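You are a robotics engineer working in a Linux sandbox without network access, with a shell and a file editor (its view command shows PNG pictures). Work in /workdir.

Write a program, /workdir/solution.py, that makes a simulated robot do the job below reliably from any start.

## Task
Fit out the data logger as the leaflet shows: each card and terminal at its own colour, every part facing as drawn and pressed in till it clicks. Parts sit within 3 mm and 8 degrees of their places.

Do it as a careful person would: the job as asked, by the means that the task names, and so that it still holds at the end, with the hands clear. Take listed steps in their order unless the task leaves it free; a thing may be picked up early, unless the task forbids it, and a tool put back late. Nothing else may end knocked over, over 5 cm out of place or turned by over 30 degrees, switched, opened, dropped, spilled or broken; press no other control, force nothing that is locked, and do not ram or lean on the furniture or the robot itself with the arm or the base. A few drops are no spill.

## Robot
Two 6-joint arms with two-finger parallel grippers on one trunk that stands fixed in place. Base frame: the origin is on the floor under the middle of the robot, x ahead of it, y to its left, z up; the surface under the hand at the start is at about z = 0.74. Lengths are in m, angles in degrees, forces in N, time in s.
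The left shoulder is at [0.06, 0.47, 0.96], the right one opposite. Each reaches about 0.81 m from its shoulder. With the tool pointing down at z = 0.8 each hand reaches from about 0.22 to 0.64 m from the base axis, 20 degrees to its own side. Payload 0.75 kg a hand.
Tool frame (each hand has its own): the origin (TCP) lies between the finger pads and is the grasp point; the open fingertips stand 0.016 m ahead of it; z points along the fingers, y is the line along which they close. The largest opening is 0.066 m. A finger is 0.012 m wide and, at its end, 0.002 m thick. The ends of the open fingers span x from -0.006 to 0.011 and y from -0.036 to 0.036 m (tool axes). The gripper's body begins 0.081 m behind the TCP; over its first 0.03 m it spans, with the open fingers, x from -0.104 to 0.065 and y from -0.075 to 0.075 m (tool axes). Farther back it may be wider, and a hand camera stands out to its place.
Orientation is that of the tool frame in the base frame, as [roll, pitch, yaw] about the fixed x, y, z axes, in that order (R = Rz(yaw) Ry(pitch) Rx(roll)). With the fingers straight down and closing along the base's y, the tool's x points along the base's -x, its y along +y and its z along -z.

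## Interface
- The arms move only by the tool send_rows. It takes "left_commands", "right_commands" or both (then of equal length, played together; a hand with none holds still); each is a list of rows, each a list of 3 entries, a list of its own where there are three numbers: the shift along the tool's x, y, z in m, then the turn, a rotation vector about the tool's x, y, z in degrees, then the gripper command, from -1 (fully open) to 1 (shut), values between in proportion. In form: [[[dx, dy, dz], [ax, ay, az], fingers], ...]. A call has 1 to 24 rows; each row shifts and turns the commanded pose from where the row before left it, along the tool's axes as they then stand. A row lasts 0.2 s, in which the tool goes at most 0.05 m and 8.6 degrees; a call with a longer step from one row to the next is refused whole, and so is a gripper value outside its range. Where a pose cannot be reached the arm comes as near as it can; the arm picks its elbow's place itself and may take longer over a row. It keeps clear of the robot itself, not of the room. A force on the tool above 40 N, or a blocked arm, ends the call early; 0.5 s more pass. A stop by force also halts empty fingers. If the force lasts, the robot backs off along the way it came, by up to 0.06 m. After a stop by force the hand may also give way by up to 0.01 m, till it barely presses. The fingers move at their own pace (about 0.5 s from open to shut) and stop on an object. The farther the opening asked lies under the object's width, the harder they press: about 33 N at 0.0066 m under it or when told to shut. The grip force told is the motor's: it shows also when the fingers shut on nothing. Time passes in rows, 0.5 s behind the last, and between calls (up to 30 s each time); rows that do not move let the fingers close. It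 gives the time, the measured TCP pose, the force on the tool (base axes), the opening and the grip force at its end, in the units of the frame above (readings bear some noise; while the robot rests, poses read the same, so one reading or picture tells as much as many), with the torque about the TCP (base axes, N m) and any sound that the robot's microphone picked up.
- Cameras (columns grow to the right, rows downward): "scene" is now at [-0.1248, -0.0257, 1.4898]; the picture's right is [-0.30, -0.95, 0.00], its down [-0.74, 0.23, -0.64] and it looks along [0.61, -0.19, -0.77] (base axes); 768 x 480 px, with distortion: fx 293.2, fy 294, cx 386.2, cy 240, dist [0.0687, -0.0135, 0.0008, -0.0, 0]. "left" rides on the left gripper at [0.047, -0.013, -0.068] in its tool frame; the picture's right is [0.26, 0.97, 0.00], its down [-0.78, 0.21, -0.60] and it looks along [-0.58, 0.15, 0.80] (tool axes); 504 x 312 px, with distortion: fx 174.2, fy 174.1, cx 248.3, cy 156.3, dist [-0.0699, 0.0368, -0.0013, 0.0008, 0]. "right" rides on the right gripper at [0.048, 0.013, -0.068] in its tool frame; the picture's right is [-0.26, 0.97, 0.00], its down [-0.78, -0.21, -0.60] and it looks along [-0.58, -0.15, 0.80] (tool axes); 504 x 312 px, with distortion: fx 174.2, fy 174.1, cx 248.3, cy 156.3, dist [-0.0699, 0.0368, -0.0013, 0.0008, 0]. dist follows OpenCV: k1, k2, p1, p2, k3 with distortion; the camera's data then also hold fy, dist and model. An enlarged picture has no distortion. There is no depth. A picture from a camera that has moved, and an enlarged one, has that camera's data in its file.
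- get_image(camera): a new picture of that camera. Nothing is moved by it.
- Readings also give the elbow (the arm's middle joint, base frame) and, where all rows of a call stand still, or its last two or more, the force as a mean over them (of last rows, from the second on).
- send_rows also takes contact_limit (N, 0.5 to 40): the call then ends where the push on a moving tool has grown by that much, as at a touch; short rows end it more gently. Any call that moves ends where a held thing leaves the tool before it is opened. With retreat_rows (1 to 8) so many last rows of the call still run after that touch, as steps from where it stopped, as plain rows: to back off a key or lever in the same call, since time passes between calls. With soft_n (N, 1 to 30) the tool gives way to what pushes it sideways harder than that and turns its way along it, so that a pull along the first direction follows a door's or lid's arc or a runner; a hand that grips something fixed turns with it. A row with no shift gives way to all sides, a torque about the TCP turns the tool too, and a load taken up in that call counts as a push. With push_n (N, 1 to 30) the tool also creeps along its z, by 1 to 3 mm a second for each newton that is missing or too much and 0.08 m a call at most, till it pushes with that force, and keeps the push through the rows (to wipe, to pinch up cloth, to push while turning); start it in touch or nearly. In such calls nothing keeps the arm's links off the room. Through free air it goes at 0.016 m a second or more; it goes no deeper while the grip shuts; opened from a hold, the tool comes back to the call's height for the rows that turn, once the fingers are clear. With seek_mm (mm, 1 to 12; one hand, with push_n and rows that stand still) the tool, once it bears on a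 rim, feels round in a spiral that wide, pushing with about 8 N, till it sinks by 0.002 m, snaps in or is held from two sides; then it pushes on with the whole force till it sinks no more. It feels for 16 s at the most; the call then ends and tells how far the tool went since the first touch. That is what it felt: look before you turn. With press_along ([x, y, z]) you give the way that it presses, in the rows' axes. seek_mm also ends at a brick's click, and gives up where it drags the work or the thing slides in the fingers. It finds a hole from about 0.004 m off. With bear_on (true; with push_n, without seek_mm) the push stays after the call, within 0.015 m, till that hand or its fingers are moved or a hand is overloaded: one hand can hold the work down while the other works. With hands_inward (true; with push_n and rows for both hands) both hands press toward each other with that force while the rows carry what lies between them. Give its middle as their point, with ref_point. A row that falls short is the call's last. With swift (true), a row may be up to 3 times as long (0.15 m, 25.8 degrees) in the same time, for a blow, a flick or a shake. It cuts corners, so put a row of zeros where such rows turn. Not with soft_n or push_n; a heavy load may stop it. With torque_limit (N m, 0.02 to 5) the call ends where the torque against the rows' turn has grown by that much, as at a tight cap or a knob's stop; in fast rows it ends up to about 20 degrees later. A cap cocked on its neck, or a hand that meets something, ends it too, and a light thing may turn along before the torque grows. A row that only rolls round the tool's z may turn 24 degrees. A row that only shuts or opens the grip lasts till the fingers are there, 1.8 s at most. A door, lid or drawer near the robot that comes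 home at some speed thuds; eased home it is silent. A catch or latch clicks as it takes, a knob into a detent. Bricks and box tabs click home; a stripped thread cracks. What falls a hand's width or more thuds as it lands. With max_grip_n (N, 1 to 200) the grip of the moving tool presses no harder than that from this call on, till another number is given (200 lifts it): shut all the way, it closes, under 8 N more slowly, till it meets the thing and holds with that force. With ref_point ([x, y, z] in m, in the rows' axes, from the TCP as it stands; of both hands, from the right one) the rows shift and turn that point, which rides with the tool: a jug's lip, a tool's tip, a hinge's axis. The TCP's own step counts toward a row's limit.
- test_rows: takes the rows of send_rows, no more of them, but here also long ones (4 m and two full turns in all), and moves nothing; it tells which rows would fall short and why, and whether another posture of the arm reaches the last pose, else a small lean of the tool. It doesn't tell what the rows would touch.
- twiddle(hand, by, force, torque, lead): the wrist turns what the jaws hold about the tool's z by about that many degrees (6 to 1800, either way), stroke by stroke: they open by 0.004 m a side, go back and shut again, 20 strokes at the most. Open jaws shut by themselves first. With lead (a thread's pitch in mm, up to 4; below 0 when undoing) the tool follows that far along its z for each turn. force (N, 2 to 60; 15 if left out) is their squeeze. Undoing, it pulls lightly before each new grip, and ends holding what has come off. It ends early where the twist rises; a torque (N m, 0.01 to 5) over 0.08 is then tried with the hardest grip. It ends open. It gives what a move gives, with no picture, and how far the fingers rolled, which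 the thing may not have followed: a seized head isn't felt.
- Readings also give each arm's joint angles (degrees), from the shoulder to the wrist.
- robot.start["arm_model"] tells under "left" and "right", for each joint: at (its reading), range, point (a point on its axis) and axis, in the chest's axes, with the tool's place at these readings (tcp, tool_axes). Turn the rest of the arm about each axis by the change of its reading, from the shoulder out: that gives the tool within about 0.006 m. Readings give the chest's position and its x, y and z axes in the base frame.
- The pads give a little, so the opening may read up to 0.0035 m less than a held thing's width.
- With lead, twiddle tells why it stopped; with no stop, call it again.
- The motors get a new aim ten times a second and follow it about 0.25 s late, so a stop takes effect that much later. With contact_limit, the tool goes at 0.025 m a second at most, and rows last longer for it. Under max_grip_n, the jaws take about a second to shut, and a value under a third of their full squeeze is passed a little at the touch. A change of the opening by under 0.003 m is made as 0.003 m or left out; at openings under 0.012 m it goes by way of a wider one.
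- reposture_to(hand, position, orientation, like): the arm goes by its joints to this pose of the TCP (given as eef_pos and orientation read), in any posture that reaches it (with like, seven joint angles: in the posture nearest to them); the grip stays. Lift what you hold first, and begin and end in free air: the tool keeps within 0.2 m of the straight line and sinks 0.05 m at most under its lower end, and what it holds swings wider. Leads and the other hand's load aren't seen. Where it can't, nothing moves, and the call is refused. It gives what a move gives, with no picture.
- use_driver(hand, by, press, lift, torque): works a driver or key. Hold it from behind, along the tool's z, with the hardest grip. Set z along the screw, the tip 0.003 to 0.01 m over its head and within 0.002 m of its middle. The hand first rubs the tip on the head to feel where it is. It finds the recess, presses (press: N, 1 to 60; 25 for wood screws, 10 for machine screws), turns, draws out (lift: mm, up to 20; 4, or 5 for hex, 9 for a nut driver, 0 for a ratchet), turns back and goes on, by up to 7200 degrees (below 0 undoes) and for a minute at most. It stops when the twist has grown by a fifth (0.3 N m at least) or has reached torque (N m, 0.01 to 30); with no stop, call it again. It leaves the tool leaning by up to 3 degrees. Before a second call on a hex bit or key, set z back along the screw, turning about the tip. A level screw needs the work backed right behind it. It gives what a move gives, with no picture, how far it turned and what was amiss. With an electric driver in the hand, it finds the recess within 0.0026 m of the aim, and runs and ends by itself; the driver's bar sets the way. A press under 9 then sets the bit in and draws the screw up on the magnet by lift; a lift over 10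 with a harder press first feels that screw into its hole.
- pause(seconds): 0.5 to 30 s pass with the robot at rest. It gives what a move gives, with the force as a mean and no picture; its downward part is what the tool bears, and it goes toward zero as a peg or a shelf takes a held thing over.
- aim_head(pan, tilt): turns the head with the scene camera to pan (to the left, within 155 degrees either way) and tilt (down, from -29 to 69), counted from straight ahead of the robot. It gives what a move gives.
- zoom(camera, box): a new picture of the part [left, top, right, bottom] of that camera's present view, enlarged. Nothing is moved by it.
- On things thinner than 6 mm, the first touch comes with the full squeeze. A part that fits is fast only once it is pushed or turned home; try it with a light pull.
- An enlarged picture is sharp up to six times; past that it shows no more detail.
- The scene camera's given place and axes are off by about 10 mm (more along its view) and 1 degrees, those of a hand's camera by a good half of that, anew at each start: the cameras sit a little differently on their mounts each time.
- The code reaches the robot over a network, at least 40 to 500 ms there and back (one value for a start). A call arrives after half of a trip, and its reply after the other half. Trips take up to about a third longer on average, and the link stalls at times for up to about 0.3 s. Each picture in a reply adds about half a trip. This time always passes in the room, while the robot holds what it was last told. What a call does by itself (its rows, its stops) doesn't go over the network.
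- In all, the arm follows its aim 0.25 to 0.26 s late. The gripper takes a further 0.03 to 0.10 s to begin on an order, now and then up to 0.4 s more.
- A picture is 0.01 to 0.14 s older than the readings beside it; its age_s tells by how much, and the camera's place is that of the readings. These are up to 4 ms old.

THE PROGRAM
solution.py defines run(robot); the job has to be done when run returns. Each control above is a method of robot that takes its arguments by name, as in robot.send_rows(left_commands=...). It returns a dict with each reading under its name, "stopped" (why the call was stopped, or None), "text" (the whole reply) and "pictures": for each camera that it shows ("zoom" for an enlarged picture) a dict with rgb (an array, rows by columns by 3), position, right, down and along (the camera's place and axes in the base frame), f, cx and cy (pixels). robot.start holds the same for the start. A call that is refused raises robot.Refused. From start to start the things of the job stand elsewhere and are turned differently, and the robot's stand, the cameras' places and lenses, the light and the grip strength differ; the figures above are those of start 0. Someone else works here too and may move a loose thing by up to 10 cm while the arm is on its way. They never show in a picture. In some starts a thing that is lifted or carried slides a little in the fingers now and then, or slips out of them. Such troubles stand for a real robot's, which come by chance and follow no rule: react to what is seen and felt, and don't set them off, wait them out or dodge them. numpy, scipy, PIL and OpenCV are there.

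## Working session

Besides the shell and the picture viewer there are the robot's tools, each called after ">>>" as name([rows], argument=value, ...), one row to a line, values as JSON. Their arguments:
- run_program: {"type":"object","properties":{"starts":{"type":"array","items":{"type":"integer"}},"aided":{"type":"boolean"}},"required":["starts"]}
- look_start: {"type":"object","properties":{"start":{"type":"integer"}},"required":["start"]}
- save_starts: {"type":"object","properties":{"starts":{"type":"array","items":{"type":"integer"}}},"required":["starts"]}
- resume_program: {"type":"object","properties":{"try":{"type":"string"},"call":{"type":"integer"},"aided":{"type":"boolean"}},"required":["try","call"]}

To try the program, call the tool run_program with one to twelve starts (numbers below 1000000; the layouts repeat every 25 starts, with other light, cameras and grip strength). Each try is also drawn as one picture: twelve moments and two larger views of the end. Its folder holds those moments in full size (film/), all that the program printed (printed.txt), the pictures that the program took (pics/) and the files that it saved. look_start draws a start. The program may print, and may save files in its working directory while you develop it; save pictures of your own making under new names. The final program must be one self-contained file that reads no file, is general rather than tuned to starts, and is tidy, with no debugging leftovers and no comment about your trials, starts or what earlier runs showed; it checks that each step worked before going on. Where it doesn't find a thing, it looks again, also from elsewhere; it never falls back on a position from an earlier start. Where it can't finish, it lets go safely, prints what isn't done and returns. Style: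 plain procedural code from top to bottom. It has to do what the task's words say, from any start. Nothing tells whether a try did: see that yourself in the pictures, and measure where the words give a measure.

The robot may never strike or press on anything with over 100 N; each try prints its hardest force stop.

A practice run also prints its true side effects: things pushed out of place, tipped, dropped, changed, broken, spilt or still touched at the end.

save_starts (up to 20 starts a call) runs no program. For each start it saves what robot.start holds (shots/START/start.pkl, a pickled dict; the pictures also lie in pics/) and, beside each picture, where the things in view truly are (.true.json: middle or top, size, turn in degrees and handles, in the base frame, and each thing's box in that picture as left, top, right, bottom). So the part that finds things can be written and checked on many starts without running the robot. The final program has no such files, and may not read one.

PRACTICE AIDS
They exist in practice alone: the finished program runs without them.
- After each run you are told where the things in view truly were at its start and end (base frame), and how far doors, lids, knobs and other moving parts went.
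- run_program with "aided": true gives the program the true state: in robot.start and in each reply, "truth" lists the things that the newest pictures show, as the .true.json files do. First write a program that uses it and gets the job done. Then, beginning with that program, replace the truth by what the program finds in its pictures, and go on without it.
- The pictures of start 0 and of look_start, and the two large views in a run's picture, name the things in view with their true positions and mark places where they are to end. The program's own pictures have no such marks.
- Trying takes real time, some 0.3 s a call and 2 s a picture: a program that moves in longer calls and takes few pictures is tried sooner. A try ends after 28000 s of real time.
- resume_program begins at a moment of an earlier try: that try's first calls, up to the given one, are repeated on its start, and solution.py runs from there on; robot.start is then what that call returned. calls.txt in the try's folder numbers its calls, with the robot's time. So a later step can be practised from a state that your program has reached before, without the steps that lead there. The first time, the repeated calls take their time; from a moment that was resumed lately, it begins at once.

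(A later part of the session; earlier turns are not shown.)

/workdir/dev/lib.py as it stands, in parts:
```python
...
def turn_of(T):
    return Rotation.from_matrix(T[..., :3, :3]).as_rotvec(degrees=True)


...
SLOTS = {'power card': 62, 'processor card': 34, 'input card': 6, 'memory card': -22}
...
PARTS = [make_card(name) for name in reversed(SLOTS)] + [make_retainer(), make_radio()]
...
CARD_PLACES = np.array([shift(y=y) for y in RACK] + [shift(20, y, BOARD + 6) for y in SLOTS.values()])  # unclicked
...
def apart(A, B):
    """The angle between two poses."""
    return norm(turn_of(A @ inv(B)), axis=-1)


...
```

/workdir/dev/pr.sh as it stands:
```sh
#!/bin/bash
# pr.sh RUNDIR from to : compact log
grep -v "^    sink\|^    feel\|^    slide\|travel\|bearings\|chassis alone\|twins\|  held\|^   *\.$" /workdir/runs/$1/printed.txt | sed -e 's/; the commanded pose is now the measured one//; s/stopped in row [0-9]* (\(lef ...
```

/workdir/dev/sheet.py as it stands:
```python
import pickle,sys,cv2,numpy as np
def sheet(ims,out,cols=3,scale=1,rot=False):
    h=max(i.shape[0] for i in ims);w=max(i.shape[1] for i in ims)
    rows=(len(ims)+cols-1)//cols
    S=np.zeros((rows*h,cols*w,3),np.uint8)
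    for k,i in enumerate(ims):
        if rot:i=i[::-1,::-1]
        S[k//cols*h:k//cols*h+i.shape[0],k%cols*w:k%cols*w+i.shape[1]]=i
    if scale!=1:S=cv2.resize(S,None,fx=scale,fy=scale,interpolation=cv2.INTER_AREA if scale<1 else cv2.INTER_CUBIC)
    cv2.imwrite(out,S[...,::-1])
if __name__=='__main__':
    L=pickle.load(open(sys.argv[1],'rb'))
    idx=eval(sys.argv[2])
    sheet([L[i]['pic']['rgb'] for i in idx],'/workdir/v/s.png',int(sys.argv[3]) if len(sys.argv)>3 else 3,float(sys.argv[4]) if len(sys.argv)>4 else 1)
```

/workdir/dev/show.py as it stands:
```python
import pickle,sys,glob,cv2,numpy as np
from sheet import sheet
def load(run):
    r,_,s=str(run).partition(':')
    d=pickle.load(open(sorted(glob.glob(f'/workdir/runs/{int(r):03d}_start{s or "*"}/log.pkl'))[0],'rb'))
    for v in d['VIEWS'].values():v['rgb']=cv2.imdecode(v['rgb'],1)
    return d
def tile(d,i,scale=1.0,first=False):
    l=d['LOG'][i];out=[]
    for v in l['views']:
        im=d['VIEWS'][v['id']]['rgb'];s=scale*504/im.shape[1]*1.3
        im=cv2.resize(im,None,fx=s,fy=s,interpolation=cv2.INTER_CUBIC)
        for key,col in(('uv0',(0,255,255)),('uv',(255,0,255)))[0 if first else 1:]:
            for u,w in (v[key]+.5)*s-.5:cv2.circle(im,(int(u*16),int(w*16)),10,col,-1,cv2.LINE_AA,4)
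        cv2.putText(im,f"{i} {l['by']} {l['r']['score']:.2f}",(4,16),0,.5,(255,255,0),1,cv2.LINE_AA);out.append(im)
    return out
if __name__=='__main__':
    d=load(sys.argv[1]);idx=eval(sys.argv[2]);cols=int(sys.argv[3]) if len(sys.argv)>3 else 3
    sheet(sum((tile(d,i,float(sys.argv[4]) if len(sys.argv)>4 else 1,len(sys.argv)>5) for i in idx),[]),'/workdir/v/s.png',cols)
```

View /workdir/v/s.png

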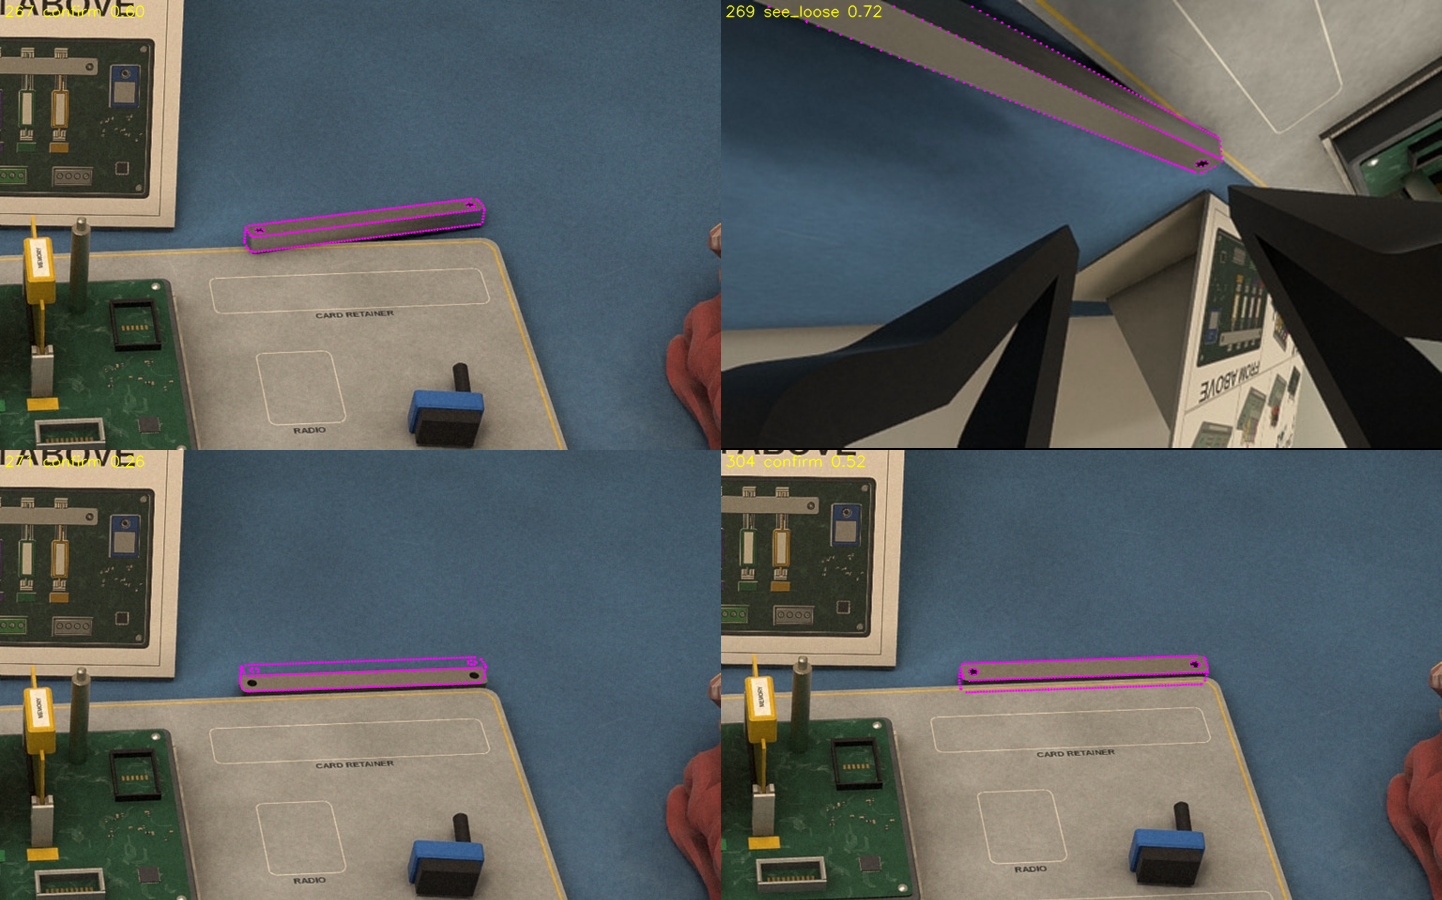

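```bash
cd /workdir; dev/pr.sh 028_start2 22 130
```

```text
== memory card
-- call 30 cpu 48
 [76] [77] scores memory card [0.64]
 found memory card 0.64 [540.9 237.5 795.1] [-0. -0. 1.] True inf
 plan memory card 6.1 2.0 (0, 0) home
 left tips [-18. 0. 62.] closing [0. -1. 0.] along [0.81 0.01 -0.59] [0.81 0.01 -0.59] x up 0.81
 [80] seen [-2.1 -0.1 2.8 0.3 0.6 0.1] [0.7] 0.74
 at grip [-0.2 0. 0.1] [0.6 0.4 0.9]
 gripped 12.9 of 14
 slid 28.8 of 27.7 effort 0 [2.7 -2.5 -3.7] [-0.3 -1.2]
 glid 15 [-0.1 0.5 14.9] [-0. -0.1 0.1] 113.0
 misfit [4. 49.3] [0.1 -0. -0.]
 misfit [1.7 29.8] [0.1 0.3 0.1]
 misfit [3.6 13.] [-0. 2. 0.1]
 slid 17.7 of 15.3 effort 0 [-0.1 -0.3 -3.6] [0.3 -1.1]
 glid 10 [-1.3 -0.6 8.1] [-0.2 0.5 -0.1] 40.0
 misfit [5.6 41.1] [-0.8 2.7 0.2]
 misfit [1. 34.] [0.2 0.5 0.8]
 misfit [3.1 21.5] [2. -2.9 1.1]
 slid 5.9 of 6.6 effort 1.4 [1.5 -1.8 -4.7] [0.2 -0.5]
 glid 10 [0. -1.6 12.8] [-0.7 0. -0.1] 38.0
 misfit [5.3 40.3] [1.3 -3.1 1.]
 misfit [1.2 32.1] [0.9 0.6 0.8]
 misfit [6.8 18.3] [1.4 -6.1 1.6]
 slid 10.2 of 10.4 effort 0 [6.5 -10.1 -3.5] [1. -0.2]
 glid 10 [-0.4 0.3 7.9] [-0.1 0.2 0.2] 36.0
 misfit [7.9 36.] [0.7 -8.3 1.9]
 misfit [0.9 29.6] [-0.1 -0.6 -0.3]
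 misfit [4.3 17.2] [0.6 3. -0.2]
 slid 14.8 of 11.0 effort 0 [8.9 -12.7 -1.9] [1.3 -0.8]
 glid 10 [0.2 0.9 9.] [0. 0.2 0.3] 27.0
 misfit [3.7 37.7] [0. 3.3 0.2]
 misfit [1.2 32.1] [0.9 1. 0.6]
 misfit [5.8 21.1] [2.4 -4.1 1.9]
 slid 6.7 of 6.1 effort 2.4 [3.5 -6.1 -2.7] [0. -0.7]
 glid 10 [-0.2 0.7 8.7] [0.1 0.1 0.] 25.0
 misfit [5.8 31.7] [2. -3.8 1.4]
 glid 10 [-0.2 -0.1 8.9] [0.1 0.2 -0.1] 23.0
 misfit [2.2 54.4] [-0.5 -0.4 -0.]
 misfit [2.2 29.6] [-0.1 1.3 -0.2]
 misfit [2. 13.7] [-0.4 -1.9 -0.5]
 sunk to [2.4 13.5] [-8.8 1.8 14.]
 glid 35 [-0.4 -0.1 35.7] [-0.2 0.1 -0.] 108.0
-- call 315 cpu 62
 [150] [151] scores memory card [0.64]
 found memory card 0.64 [539.9 234.5 809.2] [-1. -6. 2.] True inf
 plan memory card 9.8 5.4 (0, 0) home
 left tips [-18. 0. 62.] closing [0. -1. 0.] along [0.86 0.01 -0.5] [0.81 0.01 -0.59] x up 0.86
 [154] seen [0.1 1. -0.8 0.1 -0.2 0.1] [0.65] 0.7
 at grip [-0.2 0.4 0.1] [0.2 0.4 0.4]
 gripped 12.9 of 14
 slid 29.9 of 27.7 effort 0 [3.7 -3.4 -4.7] [1.1 -0.9]
 glid 15 [-0.3 -0.3 16.] [-0.1 0.1 0.1] 116.0
 misfit [1. 50.4] [0.4 -0.3 -0.1]
 misfit [1.6 31.8] [-0.1 0.2 -0.1]
 misfit [2.5 13.2] [0.6 1.5 0.2]
 sunk to [2.2 12.6] [-5. -0.2 7.9]
 heard snap
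 slid -11.8 of -20.9 effort 5.7 [-6.1 7.9 10.2] [-1.7 0.7]
 glid 35 [-1.1 0.1 33.] [0. 0.4 -0.1] 41.0
== input card
-- call 394 cpu 66
 [166] jig moved [1.3 -0.8 0. 0. 0. 0.] 0.57
 [167] scores input card [0.71]
 found input card 0.71 [541.7 156.6 796.4] [-0. -0. 0.] True inf
 plan input card 4.5 1.5 (0, 0) home
 left tips [-18. 0. 62.] closing [0. -1. 0.] along [0.67 0. -0.74] [0.67 0.01 -0.74] x up 0.67
 [170] seen [-0.4 -0. 0.4 0. 0.6 0.1] [0.72] 0.69
 at grip [-0.2 0.6 -0.6] [0.7 0.6 0.3]
 gripped 12.9 of 14
 slid 28.1 of 27.7 effort 0 [3.2 -2.9 -3.2] [0.7 0.2]
 glid 15 [-0.7 0.1 14.3] [-0. -0.1 -0.] 92.0
 misfit [2. 56.1] [1.9 1. 1.2]
 misfit [2.3 31.1] [1. 1. 0.8]
 misfit [3. 20.7] [1.3 -3.4 1.1]
 slid 6.2 of 6.7 effort 1.0 [3. -4.3 -3.2] [-0.1 0.5]
 glid 10 [-0.9 0.5 8.4] [0.2 0.4 -0.] 48.0
 misfit [3.5 36.3] [-0.8 -4.1 0.6]
 misfit [3.2 21.8] [2.6 -3. 0.7]
 slid 11.1 of 6.0 effort 0 [4.9 -6.2 -2.9] [0.2 -1.3]
 glid 10 [-0.6 1. 7.] [0.2 0.1 0.1] 41.0
 misfit [5.9 40.3] [0.4 -3.6 -0.7]
 misfit [2.4 31.4] [-0.2 0.1 -0.1]
 misfit [3.5 13.6] [0.3 1.8 -0.2]
 slid 14.6 of 14.2 effort 0 [6.1 -8.5 -1.7] [1.6 -1.9]
 glid 10 [-0.7 -0.5 11.5] [-0.3 0.1 0.] 36.0
 misfit [3.5 37.2] [-1.6 0.9 -0.]
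 misfit [2.8 20.5] [1.6 -4.5 0.5]
 slid 11.4 of 7.4 effort 0 [8.7 -13. -1.1] [0.7 -1.4]
 glid 10 [-1. 0.1 7.5] [0.1 0.2 0.] 33.0
 misfit [3.3 39.] [1.2 -4.8 0.3]
 misfit [0.9 30.3] [-0.1 -0.4 -0.3]
 misfit [3.7 10.7] [0.5 2.6 -0.3]
 slid 21.8 of 17.0 effort 0 [3.1 -2.5 0.1] [1.1 -0.]
 glid 10 [0.4 1.1 7.9] [0.1 0. 0.1] 20.0
 misfit [2.9 37.1] [0.3 2.9 -0.1]
 misfit [4.6 20.5] [2.7 5.4 0.3]
 slid 7.0 of 7.1 effort 0 [-0.7 2.7 -0.5] [2.7 -0.3]
 glid 10 [-4.6 3.4 -5.3] [1.8 0.9 -0.3] 19.0
 misfit [4.2 21.3] [1.5 4. -0.4]
 slid 5.6 of 6.5 effort 0 [0.4 -1.6 -0.2] [2.4 -0.6]
 glid 10 [-8.6 11.1 -19.9] [3.7 3.1 0.3] 16.0
 slid 18.7 of 17.4 effort 0 [-0.9 -0.2 1.3] [4. -0.2]
 glid 10 [-8.5 6.9 -12.] [3.3 2.3 -0.4] 18.0
 misfit [28.6 54.6] [2.4 -28.7 -0.1]
 misfit [9.6 27.9] [-0.8 -6.7 1.]
 misfit [9.7 28.1] [-0.8 -6.6 1.]
 misfit [9.9 28.1] [-0.8 -6.6 1.]
 misfit [10.1 28.1] [-0.9 -6.7 1.]
```

```bash
cd /workdir/dev; cat > cs.py <<'E'
# cs.py RUNS : pose of a held part against its home at the look after each descent
from show import *
from lib import *
np.set_printoptions(precision=1,suppress=True,linewidth=200)
PN={p['name']:p for p in PARTS}
kind=sys.argv[1]
for run in map(int,sys.argv[2:]):
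  for f in sorted(glob.glob('/workdir/runs/%03d_*/log.pkl'%run)):
    s=f.split('start')[1].split('/')[0]; d=pickle.load(open(f,'rb')); L=d['LOG']
    i=0;last=None
    while i<len(L):
        if L[i]['by']=='take_bearings': C=L[i]['T'];bx=L[i]['r']['x']
        if L[i]['by']=='see_held':
            j=i
            while j<len(L) and L[j]['by']=='see_held' and L[j]['views'][0]['id']==L[i]['views'][0]['id']: j+=1
            p=PN[L[i]['part']]
            best=L[i]
            for l in L[i:j]:
                if l['r']['score']>best['r']['score']+(0.03 if np.allclose(l['T'],L[i]['T']) else -0.01): best=l
            H=min((C@h for h in p['homes']+list(CARD_PLACES)*(p['name'] in SLOTS)),key=lambda H:apart(H,L[i]['T'])+norm((H-L[i]['T'])[:2,3]))
            g=lambda T:np.r_[T[:3,3]-H[:3,3],turn_of(T@inv(H))]
            a,b=g(L[i]['T']),g(best['r']['T'])
            if kind in p['name'] and last is not None and last[0] is p and norm(a[:2])<9 and a[2]<last[1][2]-4 and last[1][2]<p['depth']+14:
                v=d['VIEWS'][L[i]['views'][0]['id']]
                print(run,s,i,p['name'][:5],v['camera'][0],'rim' if b[2]>0.75*p['depth'] else 'in ','bear',bx[:3],a,'->',b,round(best['r']['score'],2))
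            last=(p,b);i=j
        else: i+=1
E
python3 cs.py " card" 28 | cut -c1-160
```

```text
28 0 118 memor l in  bear [ 0.1  0.2 -0.1] [-1.1 -0.7 13.4 -0.5  0.8  0.9] -> [-0.9 -0.4 13.4 -0.2  0.7  1. ] 0.75
28 0 197 memor r in  bear [0.4 0.2 0.2] [-0.1 -0.1 16.4 -0.1 -0.1  0.4] -> [-0.1 -0.2 16.4 -0.2 -0.1  0.3] 0.78
28 0 213 input l in  bear [-0.3 -0.3  0.4] [-1.3  0.  10.7  0.3  0.6  1. ] -> [-1.1  0.  10.6  0.3  0.5  1. ] 0.72
28 0 229 input r in  bear [0.  0.9 0.2] [-0.6 -0.7 16.9 -0.1  0.1 -0. ] -> [-0.7 -0.7 16.8 -0.1  0.2  0.1] 0.78
28 0 248 proce l rim bear [ 0.3 -0.2 -0.3] [ 0.6 -0.2 21.5  1.1  0.5  1.2] -> [-0.1 -0.2 21.3  1.2  1.1  1.1] 0.7
28 0 257 proce l in  bear [-0.3 -0.4  0. ] [ 0.5  1.  12.9  0.3  0.2 -0. ] -> [-0.3  0.8 12.6  0.2  0.9  0. ] 0.73
28 0 273 power l in  bear [0.  0.1 0.1] [-0.8  0.7 14.8  0.5  0.4  0.3] -> [-1.   0.5 14.7  0.4  0.6  0.2] 0.77
28 1 88 memor l in  bear [-0.1  0.3 -0.3] [ 0.1  0.3 15.   0.3 -0.   0.7] -> [-0.3  0.2 14.9  0.3  0.2  0.7] 0.7
28 1 106 input l rim bear [0.1 0.1 0. ] [ 0.6  0.2 21.8  0.7  0.6  0.6] -> [-0.1  0.2 21.6  0.7  1.2  0.6] 0.68
28 1 115 input l rim bear [ 0.7 -0.2 -0.1] [ 1.1 -1.4 23.6  0.7  0.5  0.8] -> [ 0.6 -1.4 23.5  0.8  0.8  0.9] 0.7
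28 1 122 input l in  bear [-0.1 -0.1  0.3] [-1.   0.9 17.6  0.7  0.8  0.6] -> [-0.8  0.8 17.8  0.6  0.6  0.4] 0.67
28 1 138 proce l in  bear [ 0.5  0.1 -0.3] [-0.3  1.3 15.5  0.3  0.4  0.2] -> [-0.4  1.1 15.5  0.1  0.5  0. ] 0.7
28 1 155 power l in  bear [ 0.4  0.7 -0.7] [ 0.2  0.1 14.6  1.   0.5  0.1] -> [-0.1  0.5 14.6  1.4  0.7  0.1] 0.71
28 10 101 memor l in  bear [-0.1 -0.1 -0.2] [ 0.2  0.1 15.5  0.2  0.1  0. ] -> [-0.3  0.3 15.4  0.4  0.5  0.1] 0.74
28 10 117 input l rim bear [ 0.2  0.  -0.3] [-0.1  0.2 20.6 -0.1  0.4  0.6] -> [-0.6  0.2 20.5  0.   0.7  0.5] 0.7
28 10 134 proce l in  bear [-0.   0.1 -0.4] [-0.2  0.4 13.8  0.8  0.5 -0. ] -> [-0.4  0.2 13.9  0.7  0.6 -0.1] 0.7
28 10 150 power l rim bear [ 0.4  0.3 -0.3] [ 1.1 -0.3 20.   0.7  0.5  0.6] -> [ 0.2  0.2 19.8  1.1  1.3  0.6] 0.74
28 11 101 memor l in  bear [-0.6 -0.3 -0.3] [-0.   0.7 15.6  0.4  0.6  0.2] -> [-0.3  0.6 15.6  0.4  0.8  0.1] 0.75
28 11 119 input l rim bear [ 0.2 -0.6  0.1] [-0.9  0.4 20.  -0.   0.2  0. ] -> [-0.7 -0.1 20.2 -0.5 -0.  -0.1] 0.71
28 11 136 proce l rim bear [ 0.2 -0.5  0. ] [ 0.2 -0.4 21.7  0.4  0.2  0.6] -> [-0.3 -0.4 21.6  0.4  0.6  0.5] 0.69
28 11 145 proce l rim bear [ 0.5 -0.2  0.4] [ 1.1 -0.2 20.2  0.7  0.5  0.5] -> [-0.  -0.1 19.9  0.7  1.4  0.6] 0.7
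28 11 161 power l rim bear [ 0.3 -0.3  0. ] [ 0.3 -0.1 19.7  0.3  0.2  0.3] -> [-0.1 -0.1 19.6  0.4  0.6  0.2] 0.78
28 2 90 memor l in  bear [ 0.2 -0.  -0. ] [-0.5  0.  14.   0.   0.   0.2] -> [-3.6  0.1 14.2 -0.   2.   0.1] 0.71
28 2 100 memor l rim bear [ 0.5  0.1 -0.4] [-1.8 -3.8 21.4  0.5  0.5  0.6] -> [ 2.  -1.7 23.3  2.  -2.9  1.1] 0.68
28 2 110 memor l rim bear [0.5 0.  0.1] [-0.8 -1.1 18.3  1.2  0.7  0.9] -> [ 6.7 -0.5 22.1  1.4 -6.1  1.6] 0.68
28 2 122 memor l rim bear [ 0.4  0.  -0.4] [-0.7  0.  19.3  0.3  0.3  0. ] -> [-4.3  0.5 19.   0.6  3.  -0.2] 0.69
28 2 134 memor l rim bear [ 0.4 -0.2 -0.1] [-4.6 -6.3 22.2  0.8  0.8  0.5] -> [ 1.9 -4.2 23.6  2.4 -4.1  1.9] 0.63
28 2 147 memor l in  bear [-0.1 -0.2 -0.6] [-0.7 -0.5 14.   0.2 -0.  -0.4] -> [ 1.4 -1.3 14.8 -0.4 -1.9 -0.5] 0.7
28 2 164 memor l in  bear [ 0.2  0.1 -0.3] [-0.7 -0.4 14.2  0.5  0.2 -0.1] -> [-2.5 -0.2 14.1  0.6  1.5  0.2] 0.68
28 2 181 input l rim bear [ 0.3 -0.3 -0.3] [-1.6 -2.9 20.4  0.6  0.3  0. ] -> [ 2.3 -1.4 22.8  1.3 -3.4  1.1] 0.61
28 2 201 input l in  bear [-0.2 -0.2  0.4] [-1.5  1.1 14.1  1.   0.5  0.2] -> [-3.5  0.3 14.7  0.3  1.8 -0.2] 0.68
28 2 208 input l rim bear [ 0.2 -0.2 -0.1] [-3.  -2.8 21.   0.2  0.4  0. ] -> [ 2.5 -1.  23.3  1.6 -4.5  0.5] 0.67
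28 2 218 input l in  bear [-0.3  0.   0.1] [-0.8  0.3 12.1  0.3  0.5  0.2] -> [-3.6  0.6 12.3  0.5  2.6 -0.3] 0.69
28 2 659 proce l rim bear [ 0.5  0.1 -0.5] [ 0.4  0.1 21.1  0.7  0.4  0.6] -> [ 0.3  0.1 21.1  0.7  0.4  0.5] 0.6
28 2 666 proce l rim bear [-0.1  0.2 -0.1] [ 2.5 -0.7 20.9  1.1  0.4  0.4] -> [ 0.6 -0.3 20.2  1.5  2.4  0.7] 0.61
28 2 690 power l in  bear [ 0.3 -0.3  0.5] [ 0.3  0.1 16.3  0.8  1.1 -0.6] -> [ 0.4  0.5 16.4  1.1  1.  -0.7] 0.62
28 2 883 input l in  bear [0.1 0.3 0.1] [-0.8  0.1 10.9  0.6  1.4 -0.1] -> [-0.8  0.2 10.9  0.7  1.4 -0. ] 0.63
28 2 899 input l rim bear [ 0.4 -0.2  0.1] [-0.  -0.3 20.4  0.7  0.7  0.3] -> [-2.8  0.1 20.1  1.1  2.9 -0.2] 0.71
28 2 909 input l rim bear [ 0.4 -0.1  0.1] [-1.5 -2.5 20.6 -0.1  0.  -0.2] -> [ 0.7 -1.  23.   0.8 -2.4  0. ] 0.67
28 2 917 input l rim bear [ 0.2 -0.2  0.3] [-2.2 -2.  21.8 -0.   0.1  0.1] -> [ 0.4 -1.3 23.3  0.3 -2.4  0.5] 0.64
28 2 925 input l rim bear [ 0.4 -0.3  0.4] [-0.7 -0.2 24.   0.1  0.  -0. ] -> [-0.9 -0.4 24.1  0.   0.1 -0.3] 0.68
28 2 934 input l rim bear [ 0.2 -0.2  0.2] [-0.9 -0.8 24.3  0.5  0.4  0.1] -> [-1.  -0.9 24.3  0.6  0.5 -0.1] 0.71
28 2 940 input l rim bear [ 0.  -0.3  0.4] [ 0.6  1.1 22.5  0.8  0.7  1.2] -> [-2.7  0.  21.9  0.   3.4  0.8] 0.72
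28 2 953 input l in  bear [ 0.3  0.2 -0.3] [-0.8 -0.6 13.4  0.5  0.3  0.2] -> [ 2.4 -1.2 14.9  0.  -2.5 -0.1] 0.79
28 2 971 input l rim bear [ 0.4 -0.1  0.5] [-2.1 -2.4 21.5  0.2  0.3  0.5] -> [ 1.9 -0.9 23.2  1.3 -3.   0.7] 0.62
28 2 978 input l rim bear [-0.1 -0.3  0.3] [ 0.3 -2.4 23.3  0.   0.2 -0. ] -> [ 1.8 -1.2 24.6  0.8 -1.5  0.3] 0.64
28 2 985 input l rim bear [0.  0.  0.2] [-1.3 -0.1 24.3  0.9  0.5  0.2] -> [-1.3  0.5 24.4  1.4  0.4  0.5] 0.67
28 2 996 input l rim bear [-0.2 -0.5  0.2] [-2.5 -1.  21.1  1.   0.9  0.5] -> [ 2.  -1.1 23.8  0.7 -3.3  0.5] 0.63
28 2 1003 input l in  bear [-0.4 -0.2  0. ] [-1.8  0.5 17.   0.7  0.7 -0.3] -> [-2.6  0.4 16.8  0.6  1.3 -0.2] 0.61
28 5 120 memor l in  bear [-0.1  0.1 -0.5] [-0.7 -0.7 12.1  0.1  0.4  0.3] -> [-1.  -0.1 12.1  0.5  0.6  0.8] 0.65
28 5 199 memor r in  bear [-0.4  0.4  0.2] [ 0.3 -0.2 14.6  0.  -0.4 -0.2] -> [-0.2 -0.3 14.6  0.   0.1 -0.2] 0.74
28 5 215 input l in  bear [-0.2 -0.1 -0. ] [-0.9 -0.3 11.   0.1  0.5  0.6] -> [-1.   0.  11.   0.4  0.5  0.7] 0.67
28 5 232 input r in  bear [-0.6  0.4 -0.4] [-0.3  0.1 15.4  0.   0.1  0.1] -> [-0.5 -0.  15.3  0.1  0.3 -0.3] 0.7
28 5 248 proce l in  bear [-0.3 -0.3  0. ] [ 0.2 -0.1 15.4  0.8  0.8  0.6] -> [-0.4 -0.4 15.3  0.5  1.3  0.4] 0.68
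28 5 264 power l in  bear [0.2 0.2 0.4] [-0.7  0.2 13.9  0.8  0.7  0.5] -> [-0.7  0.1 14.   0.8  0.7  0.3] 0.69
28 7 98 memor l in  bear [-0.  -0.  -0.2] [-0.4  0.5 13.2  0.7  0.5  0.5] -> [-0.4  0.5 13.4  0.6  0.4  0.4] 0.66
28 7 115 memor r in  bear [-0.2  0.2 -0. ] [ 0.   0.1 14.9  0.1 -0.2  0.1] -> [-0.1 -0.2 15.  -0.1 -0.1 -0. ] 0.7
28 7 131 input l in  bear [-0.1  0.  -0.3] [ 0.   0.5 11.3  0.7  0.   0.3] -> [-0.3  0.4 11.2  0.6  0.3  0.3] 0.66
28 7 147 input r in  bear [-0.2  0.1 -0.1] [-0.3 -0.1 15.2  0.  -0.1 -0.2] -> [-0.6 -0.4 15.2 -0.2  0.2 -0.3] 0.66
28 7 163 proce l in  bear [ 0.2 -0.   1. ] [-0.9  0.5 11.7  0.8  0.6  0.4] -> [-1.1  0.2 11.6  0.6  0.8  0.3] 0.67
28 7 179 proce r in  bear [-0.1  0.1  0.1] [-0.4 -0.2 16.8 -0.2  0.1  0.4] -> [-0.5 -0.5 16.7 -0.3  0.2  0.1] 0.66
28 7 196 power l in  bear [-0.3 -0.3  0.6] [-0.2  0.8 15.2  1.   0.6  0.6] -> [-0.4  0.6 15.2  0.9  0.8  0.2] 0.71
28 9 110 memor l in  bear [-0.  -0.2 -0.3] [-0.1 -0.1 13.7  0.4  0.1  0.4] -> [-0.2  0.1 13.8  0.5  0.1  0.6] 0.67
28 9 126 input l rim bear [ 0.4 -0.4 -0.3] [-0.  -0.6 22.2  0.4  0.4  0.3] -> [-0.5 -0.5 22.1  0.5  0.7  0.3] 0.63
28 9 135 input l rim bear [ 0.  -0.4 -0.1] [ 0.8 -0.4 22.4  0.7  0.8  0.8] -> [-0.2 -0.5 22.2  0.6  1.6  0.9] 0.65
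28 9 144 input l in  bear [ 0.2 -0.1  0. ] [ 0.5  2.1 13.7 -0.2  0.2  0.2] -> [-1.4 -0.2 13.8 -2.1  1.6 -0.1] 0.71
28 9 161 proce l rim bear [ 0.2 -0.1 -0.6] [ 0.4  0.2 21.2  0.6  0.7  0.1] -> [-0.   0.6 21.1  0.8  1.1  0.5] 0.66
28 9 170 proce l rim bear [ 1.  -0.3 -0.8] [ 0.8 -0.1 21.2  1.1  1.1  0.7] -> [ 0.1  0.5 21.1  1.6  1.6  0.8] 0.65
28 9 176 proce l rim bear [ 0.8  0.2 -0.4] [-0.9 -0.  18.6 -0.3 -0.1  0.1] -> [-0.4  0.2 18.9 -0.1 -0.5  0.1] 0.68
28 9 193 power l rim bear [1.3 0.4 0.4] [ 0.4 -0.2 20.6  1.   0.5  0.6] -> [ 0.2  0.1 20.6  1.2  0.7  0.6] 0.68
28 9 202 power l in  bear [0.8 0.9 0.4] [ 0.8  0.9 15.   0.8  0.1 -0.3] -> [ 0.3  0.7 14.9  0.6  0.6 -0.3] 0.65
```

```bash
cd /workdir; n=$(grep -n "\[178\]" runs/028_start2/printed.txt | head -1 | cut -d: -f1); sed -n "$((n-8)),+75p" runs/028_start2/printed.txt | sed -e 's/  */ /g; s/\[ /[/g; s/ \]/]/g' | cut -c1-150; head -c 1500 runs/028_start2/calls.txt; grep -h gripped runs/028_start*/printed.txt | sort | uniq -c
```

```text
 sink [2.3 0.2] [-1.1 1.6 0.8] [1.5 1.2 0.7] [-1.7 1.7 0.8] [0. -0.6 -0.2 -0.6 -0.5 0.4]
 sink [1.8 1.8] [1.3 0.8 2.1] [1.1 0.5 1.] [-0.7 1.9 1.1] [0.1 -0.6 -0.1 -0.2 -0.5 0.1]
 sink [1.8 1.] [1.4 0.7 1.3] [1.1 0.5 1.] [-1.4 1.8 1.4] [0.1 -0.7 0.1 -0.2 -0.5 0.1]
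 sink [1.1 0.4] [0.1 -0.4 0.7] [1.1 0.5 1.] [-1.6 2.7 0.7] [0. -0.7 0.2 -0.1 -0.7 -0.]
 sink [1.4 -0.9] [-0.5 -0.8 -0.5] [1.2 0.7 0.7] [-2.4 2.4 1.5] [-0.1 -0.8 0.4 -0.3 -0.7 0.4]
 sink [2.1 -2.7] [-0.6 -1.6 -2.3] [0.8 0.7 0.7] [1.6 -2.6 1.7] [-0.1 -0.8 -0. -0.4 -0.2 0.1]
 [177] bearings left [-0.1 -0.2 -0.1 0. -0. -0.1] 0.51 prior [1.1 1.2 1.4 0.4 0.4 0.3]
 chassis alone [0.1 0.4 -0.2 -0.2 -0. -0.1]
 [178] held [-0. 0. -0. -0.1 -0.2 0.] 0.62
 [179] held [0. -0. -0.1 -0.1 -0.3 -0.1] 0.62
 misfit [2.3 31.1] [1. 1. 0.8]
 sink [1.9 1.3] [-0.9 -1. 1.7] [1. 0.9 0.8] [1.2 -2.3 0.8] [-0.1 -0.8 0. -0.5 -0.3 0.1]
 sink [1.8 0.1] [-1.3 -0.6 0.6] [1. 1. 0.8] [2. -2.4 1.] [-0.1 -0.8 0. -0.8 -0.3 0.2]
 sink [1.5 0.6] [1.3 0.3 0.7] [1.2 0.3 0.9] [0.9 -2.8 1.2] [-0.1 -0.9 0.2 -0.2 -0.4 -0.]
 sink [2.1 -2.] [0.7 1.6 -1.8] [1.3 0.4 0.9] [2.7 -5. 1.8] [0. -0.8 -0.4 0.2 -0.1 -0.3]
 feel [1.9 9.9] [1.1 1.3 10.1] [1.5 0.4 0.5] [-0.4 0.5 3.3] [-0. -0.8 0. 0.1 -0.6 0.4]
 feel [1.6 9.6] [1.5 0.1 9.8] [0.9 0.4 0.8] [2.1 -2.6 3.9] [0.1 -0.9 0.4 -0. -0.7 0.4]
 feel [2.2 8.8] [1.6 -1. 8.8] [0.7 0.1 0.7] [2.4 -5.3 6.] [0.1 -0.8 0.3 0.4 -0.4 0.]
 feel [1.8 6.6] [-0.3 -1.2 6.7] [0.8 0.2 0.6] [3.2 -4.9 4.9] [-0.1 -0.8 0. 0.6 -0. -0.3]
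 feel [1.7 6.1] [-0.9 -1.1 6.2] [0.9 0.3 0.5] [2.4 -4.7 5.7] [-0.2 -0.7 -0.2 0.7 0.1 -0.3]
 feel [1.8 5.9] [-1.1 -0.9 6.] [0.9 0.4 0.6] [-0.1 -2.8 5.5] [-0.3 -0.8 -0.1 0.6 -0.2 -0.3]
 feel [1.8 5.8] [-1.2 -0.8 6.] [0.9 0.4 0.6] [-1.7 0.4 6.6] [-0.4 -0.7 -0.1 0.6 -0.4 -0.3]
 feel [1.8 5.7] [-1.3 -0.9 5.9] [0.9 0.5 0.5] [-1.2 -2. 5.5] [-0.5 -0.7 0.1 0.5 -0.7 -0.]
 feel [1.8 5.7] [-1.2 -1. 5.9] [0.8 0.5 0.4] [-1.6 -0.9 6.6] [-0.6 -0.7 0. 0.4 -0.8 0.]
 feel [1.9 5.6] [-1.2 -1.1 5.8] [0.7 0.5 0.5] [0.3 -4.2 7.2] [-0.7 -0.6 0.1 0.3 -0.6 0.1]
 feel [2.1 5.7] [-1.2 -1.3 5.9] [0.6 0.4 0.5] [-0.9 -3.1 6.9] [-0.6 -0.6 0. 0.3 -0.4 -0.1]
 feel [2.1 5.7] [-1.2 -1.2 5.9] [0.6 0.4 0.6] [-4.2 3.4 6.3] [-0.7 -0.6 0.2 0.3 -0.8 -0.]
 feel [3.1 5.2] [-0.9 -2.7 5.3] [0.4 0.3 0.2] [-3.9 -3. 9.3] [-0.9 -0.5 0. 0.3 -0.7 -0.1]
 feel [3.2 5.2] [-0.9 -3.1 5.3] [0.4 0.2 0.] [-3.9 -2.1 9.8] [-1.1 -0.4 -0.1 0.4 -0.5 -0.2]
 feel [3.1 5.] [-1.2 -2.8 5.2] [0.5 0.3 -0.] [-4.3 1.1 7.3] [-1.2 -0.4 -0.1 0.2 -0.1 0.]
 [180] bearings left [0.3 -0.3 -0.3 0.1 -0. 0.1] 0.49 prior [0.9 1. 1.3 0.4 0.3 0.3]
 chassis alone [0.1 0.4 -0.1 -0.2 -0. -0.1]
 [181] held [0.6 -0. -0. 0.4 -0.2 0.] 0.49
 [182] [183] held [0.7 -0.2 -0.9 1.2 3.8 -0.2] 0.61
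 misfit [3. 20.7] [1.3 -3.4 1.1]
 slide 0.0 [-0.3 1.1 2.3] [0. 0.3 0.3] [1.7 -2.7 -3.6]
 slide 0.1 [-0.4 0.9 3.9] [0. 0.3 0.3] [-0.1 -1.2 -3.2]
 slide 1.0 [-0.1 0.5 6.2] [-0.1 0.2 0.3] [3. -4.3 -3.2]
 slid 6.2 of 6.7 effort 1.0 [3. -4.3 -3.2] [-0.1 0.5]
 glid 10 [-0.9 0.5 8.4] [0.2 0.4 -0.] 48.0
 [184] bearings left [-0.1 -0.8 0.2 0.2 0.1 0.1] 0.51 prior [0.7 0.8 1. 0.3 0.3 0.3]
 chassis alone [0.1 0.4 -0.1 -0.2 0. -0.1]
 [185] held [0.1 0. -0.1 0.3 0.1 0.] 0.37
 [186] [187] held [0.1 0.4 -0.2 -2.4 1.3 -0.7] 0.66
 misfit [3.5 36.3] [-0.8 -4.1 0.6]
 sink [1.9 6.] [-1.1 -1.4 7.7] [-0.8 -2.3 0.1] [-6.3 8.7 0.1] [-0.1 -0.3 -1.1 -0.1 0. -0.1]
 sink [1. 2.6] [0.3 -0.8 3.7] [-0.9 -1.4 0.1] [-6.9 9.6 1.5] [-0.1 -0.2 -1.4 0. 0.4 -0.5]
 sink [1.1 0.9] [-0.5 -0.9 1.5] [-0.2 -0.8 -0.1] [-7. 8.9 -0.3] [-0.2 -0.4 -0.8 0.1 -0.1 -0.2]
 sink [1.1 -0.2] [-0.9 -0.5 0.1] [-0.3 -0.3 -0.1] [-5.6 7.5 -0.3] [-0.2 -0.3 -1.1 -0. 0.1 -0.3]
 sink [0.8 -1.] [0.1 -0.7 -0.7] [-0.3 -0.3 -0.2] [-2.7 4. 0.8] [-0.2 -0.3 -1.2 0. 0.4 -0.3]
 feel [0.7 10.7] [0.3 -0.5 11.] [-0.3 -0.3 -0.2] [-2. 2.2 2.3] [-0.2 0. -1.6 0.1 0.6 -0.4]
 feel [0.8 10.7] [0.7 -0.2 10.9] [-0.1 -0.3 -0.] [-7.8 9.5 2.3] [-0.2 -0. -1.2 0.2 0.3 -0.3]
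 feel [0.7 10.7] [0.7 -0.1 10.9] [-0.1 -0.3 0.1] [-5.6 9.5 4.] [-0.3 0.1 -1.1 0.4 0.2 -0.5]
 feel [1.1 10.5] [1. -0.1 10.8] [-0.1 -0.4 0.2] [-5.5 6.7 4.7] [-0.3 0.1 -1. 0.6 -0. -0.7]
 feel [1.6 10.7] [1.5 -0.5 10.9] [-0. -0.2 -0.1] [-1.3 0.9 5.2] [-0.2 -0.1 -0.5 0.5 -0.1 -0.3]
 feel [1.7 10.7] [1.6 -0.4 10.9] [0. -0.2 -0.1] [-4.5 6.1 4.9] [-0.1 -0.1 -0.4 0.6 0. -0.2]
 feel [1.7 10.6] [1.6 -0.4 10.8] [0. -0.2 -0.1] [-1. -1. 7.1] [-0.1 -0.1 -0.5 0.7 0.3 -0.3]
 feel [1.4 10.6] [1.3 -0.3 10.7] [0. 0.1 -0.1] [-3.3 4.9 6.3] [0.1 -0.3 -0. 0.4 0.1 0.2]
 feel [1.4 10.6] [1.3 -0.3 10.7] [0. 0.1 -0.1] [-2.7 4.1 5.] [0.1 -0.2 -0.1 0.4 0.2 0.3]
 feel [1.2 10.5] [1.2 -0.2 10.6] [-0.1 0.1 0.3] [-1.8 2.8 4.6] [0.1 -0.3 0. 0.4 0.2 -0.]
 feel [2.7 7.3] [-2.3 1.2 7.5] [0.6 0.5 0.1] [-2.3 3.5 4.9] [-0. -0.2 -0.4 0.4 0.2 0.]
 feel [2.5 6.8] [-2.4 0.5 7.] [0.4 0.4 0.5] [-0.5 -2.3 7.4] [-0.1 -0.3 -0.3 0.4 -0.2 -0.2]
 feel [2.5 6.8] [-2.4 0.4 7.] [0.4 0.5 0.3] [-10.5 11.2 4.4] [-0.2 -0.2 -0.2 0.2 -0.6 -0.]
 feel [2.7 7.1] [-1.9 -1.9 7.3] [0.1 0.4 0.1] [-6.8 3.8 9.3] [-0.2 -0.1 0. -0.1 -0.9 0.3]
 feel [3.5 7.3] [-1.4 -3. 7.3] [0. -0. 0.3] [-8.4 6. 8.4] [-0.5 -0.2 0.3 0.2 -1.2 -0.3]
 feel [4.2 6.9] [-1.2 -3.9 7.] [-0. -0.2 0.1] [-4.9 1.5 10.1] [-0.9 -0.2 0.1 0.5 -0.9 -0.9]
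 feel [4.3 6.7] [-1.3 -4. 6.8] [0.1 -0.2 -0.2] [-2.9 -2.7 11.3] [-1.1 -0.1 -0.3 0.8 -0.1 -1.]
 [188] bearings left [-0.1 -0.1 -0.6 0.2 -0.1 0.2] 0.49 prior [1.1 1.3 1.7 0.4 0.4 0.3]
 [189] held [0.3 0.1 -0.1 0.7 -0.7 -0.2] 0.41
 [190] [191] held [0.4 -0.4 -0.3 2.6 2.7 0.8] 0.6
 misfit [3.2 21.8] [2.6 -3. 0.7]
 slide 0.0 [-0.4 0. 3.9] [0.2 0.1 0.2] [2.1 -2.9 -3.]
 slide 0 [-0.7 0.2 5.] [0.2 0.2 0.3] [1.9 -1.8 -3.3]
 slide 1.6 [0.2 -1.3 11.1] [-0.3 -0.2 -0.1] [4.9 -6.2 -2.9]
 slid 11.1 of 6.0 effort 0 [4.9 -6.2 -2.9] [0.2 -1.3]
 glid 10 [-0.6 1. 7.] [0.2 0.1 0.1] 41.0
1 1.6 s reposture_to
2 1.8 s zoom
3 3.9 s reposture_to
4 4.2 s zoom
5 5.8 s aim_head
6 6.1 s get_image
7 6.5 s zoom
8 8.1 s zoom
9 8.6 s zoom
10 9.7 s zoom
11 10.1 s zoom
12 10.6 s zoom
13 11.8 s zoom
14 13.5 s zoom
15 15.2 s zoom
16 16.4 s zoom
17 19.9 s zoom
18 22.1 s zoom
19 46.0 s zoom
20 55.8 s zoom
21 58.6 s reposture_to
22 60.3 s reposture_to
23 60.6 s zoom
24 63.4 s reposture_to
25 65.1 s reposture_to
26 66.9 s reposture_to
27 68.6 s reposture_to
28 68.9 s zoom
29 71.7 s reposture_to
30 73.4 s reposture_to
31 73.7 s zoom
32 74.4 s zoom
33 76.7 s send_rows
34 78.7 s reposture_to
35 80.6 s reposture_to
36 81.7 s reposture_to
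37 81.9 s zoom
38 82.6 s zoom
39 84.4 s send_rows
40 85.7 s send_rows
41 87.1 s send_rows
42 88.3 s send_rows
43 89.5 s send_rows
44 90.7 s send_rows
45 91.8 s send_rows
46 93.1 s send_rows
47 94.3 s send_rows
48 95.5 s send_rows
49 96.7 s send_rows
50 98.4 s send_rows
51 100.0 s send_rows
52 103.0 s send_rows
53 104.1 s send_rows
54 105.3 s send_rows
55 106.5 s send_rows
56 107.7 s send_rows
57 108.8 s send_rows
58 110.0 s send_rows
59 111.2 s send_rows
60 112.4 s send_rows
61 114.2 s send_rows
62 114.4 s zoom
63 116.0 s reposture_to
64 117.7 s reposture_to
65 119.4 s reposture_to
66 119.6 s zoom
67 120.3 s zoom
68 122.1 s send_rows
69 123.5 s send_rows
70 124.6 s send_rows
71 125.8 s send_rows
72 127.0 s send_rows
73 128.2 s send_rows
74 129.3 s send_rows
75 129.6 s zoom
76 130.3 s zoom
77 131.9 s send_rows
78 133.1 s send_rows
79 134.3 s send_row      4   gripped 12.7 of 14
      5   gripped 12.8 of 14
     13   gripped 12.9 of 14
     25   gripped 13.0 of 14
      2   gripped 13.2 of 14
      4   gripped 13.3 of 14
      2   gripped 13.7 of 15.0
      2   gripped 13.8 of 15.0
      1   gripped 13.9 of 14
      9   gripped 13.9 of 15.0
      3   gripped 14.0 of 15.0
      2   gripped 21.2 of 22.5
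      4   gripped 21.3 of 22.5
      4   gripped 21.4 of 22.5
      1   gripped 21.5 of 22.5
      5   gripped 21.6 of 22.5
      1   gripped 21.7 of 22.5
      1   gripped 22.0 of 22.5
      5   gripped 28.8 of 30.0
      7   gripped 28.9 of 30.0
      3   gripped 29.0 of 30.0
      2   gripped 29.2 of 30.0
      1   gripped 30.8 of 32
      3   gripped 34.8 of 36.0
      1   gripped 34.9 of 36.0
      3   gripped 35.0 of 36.0
      1   gripped 6.4 of 8.0
```

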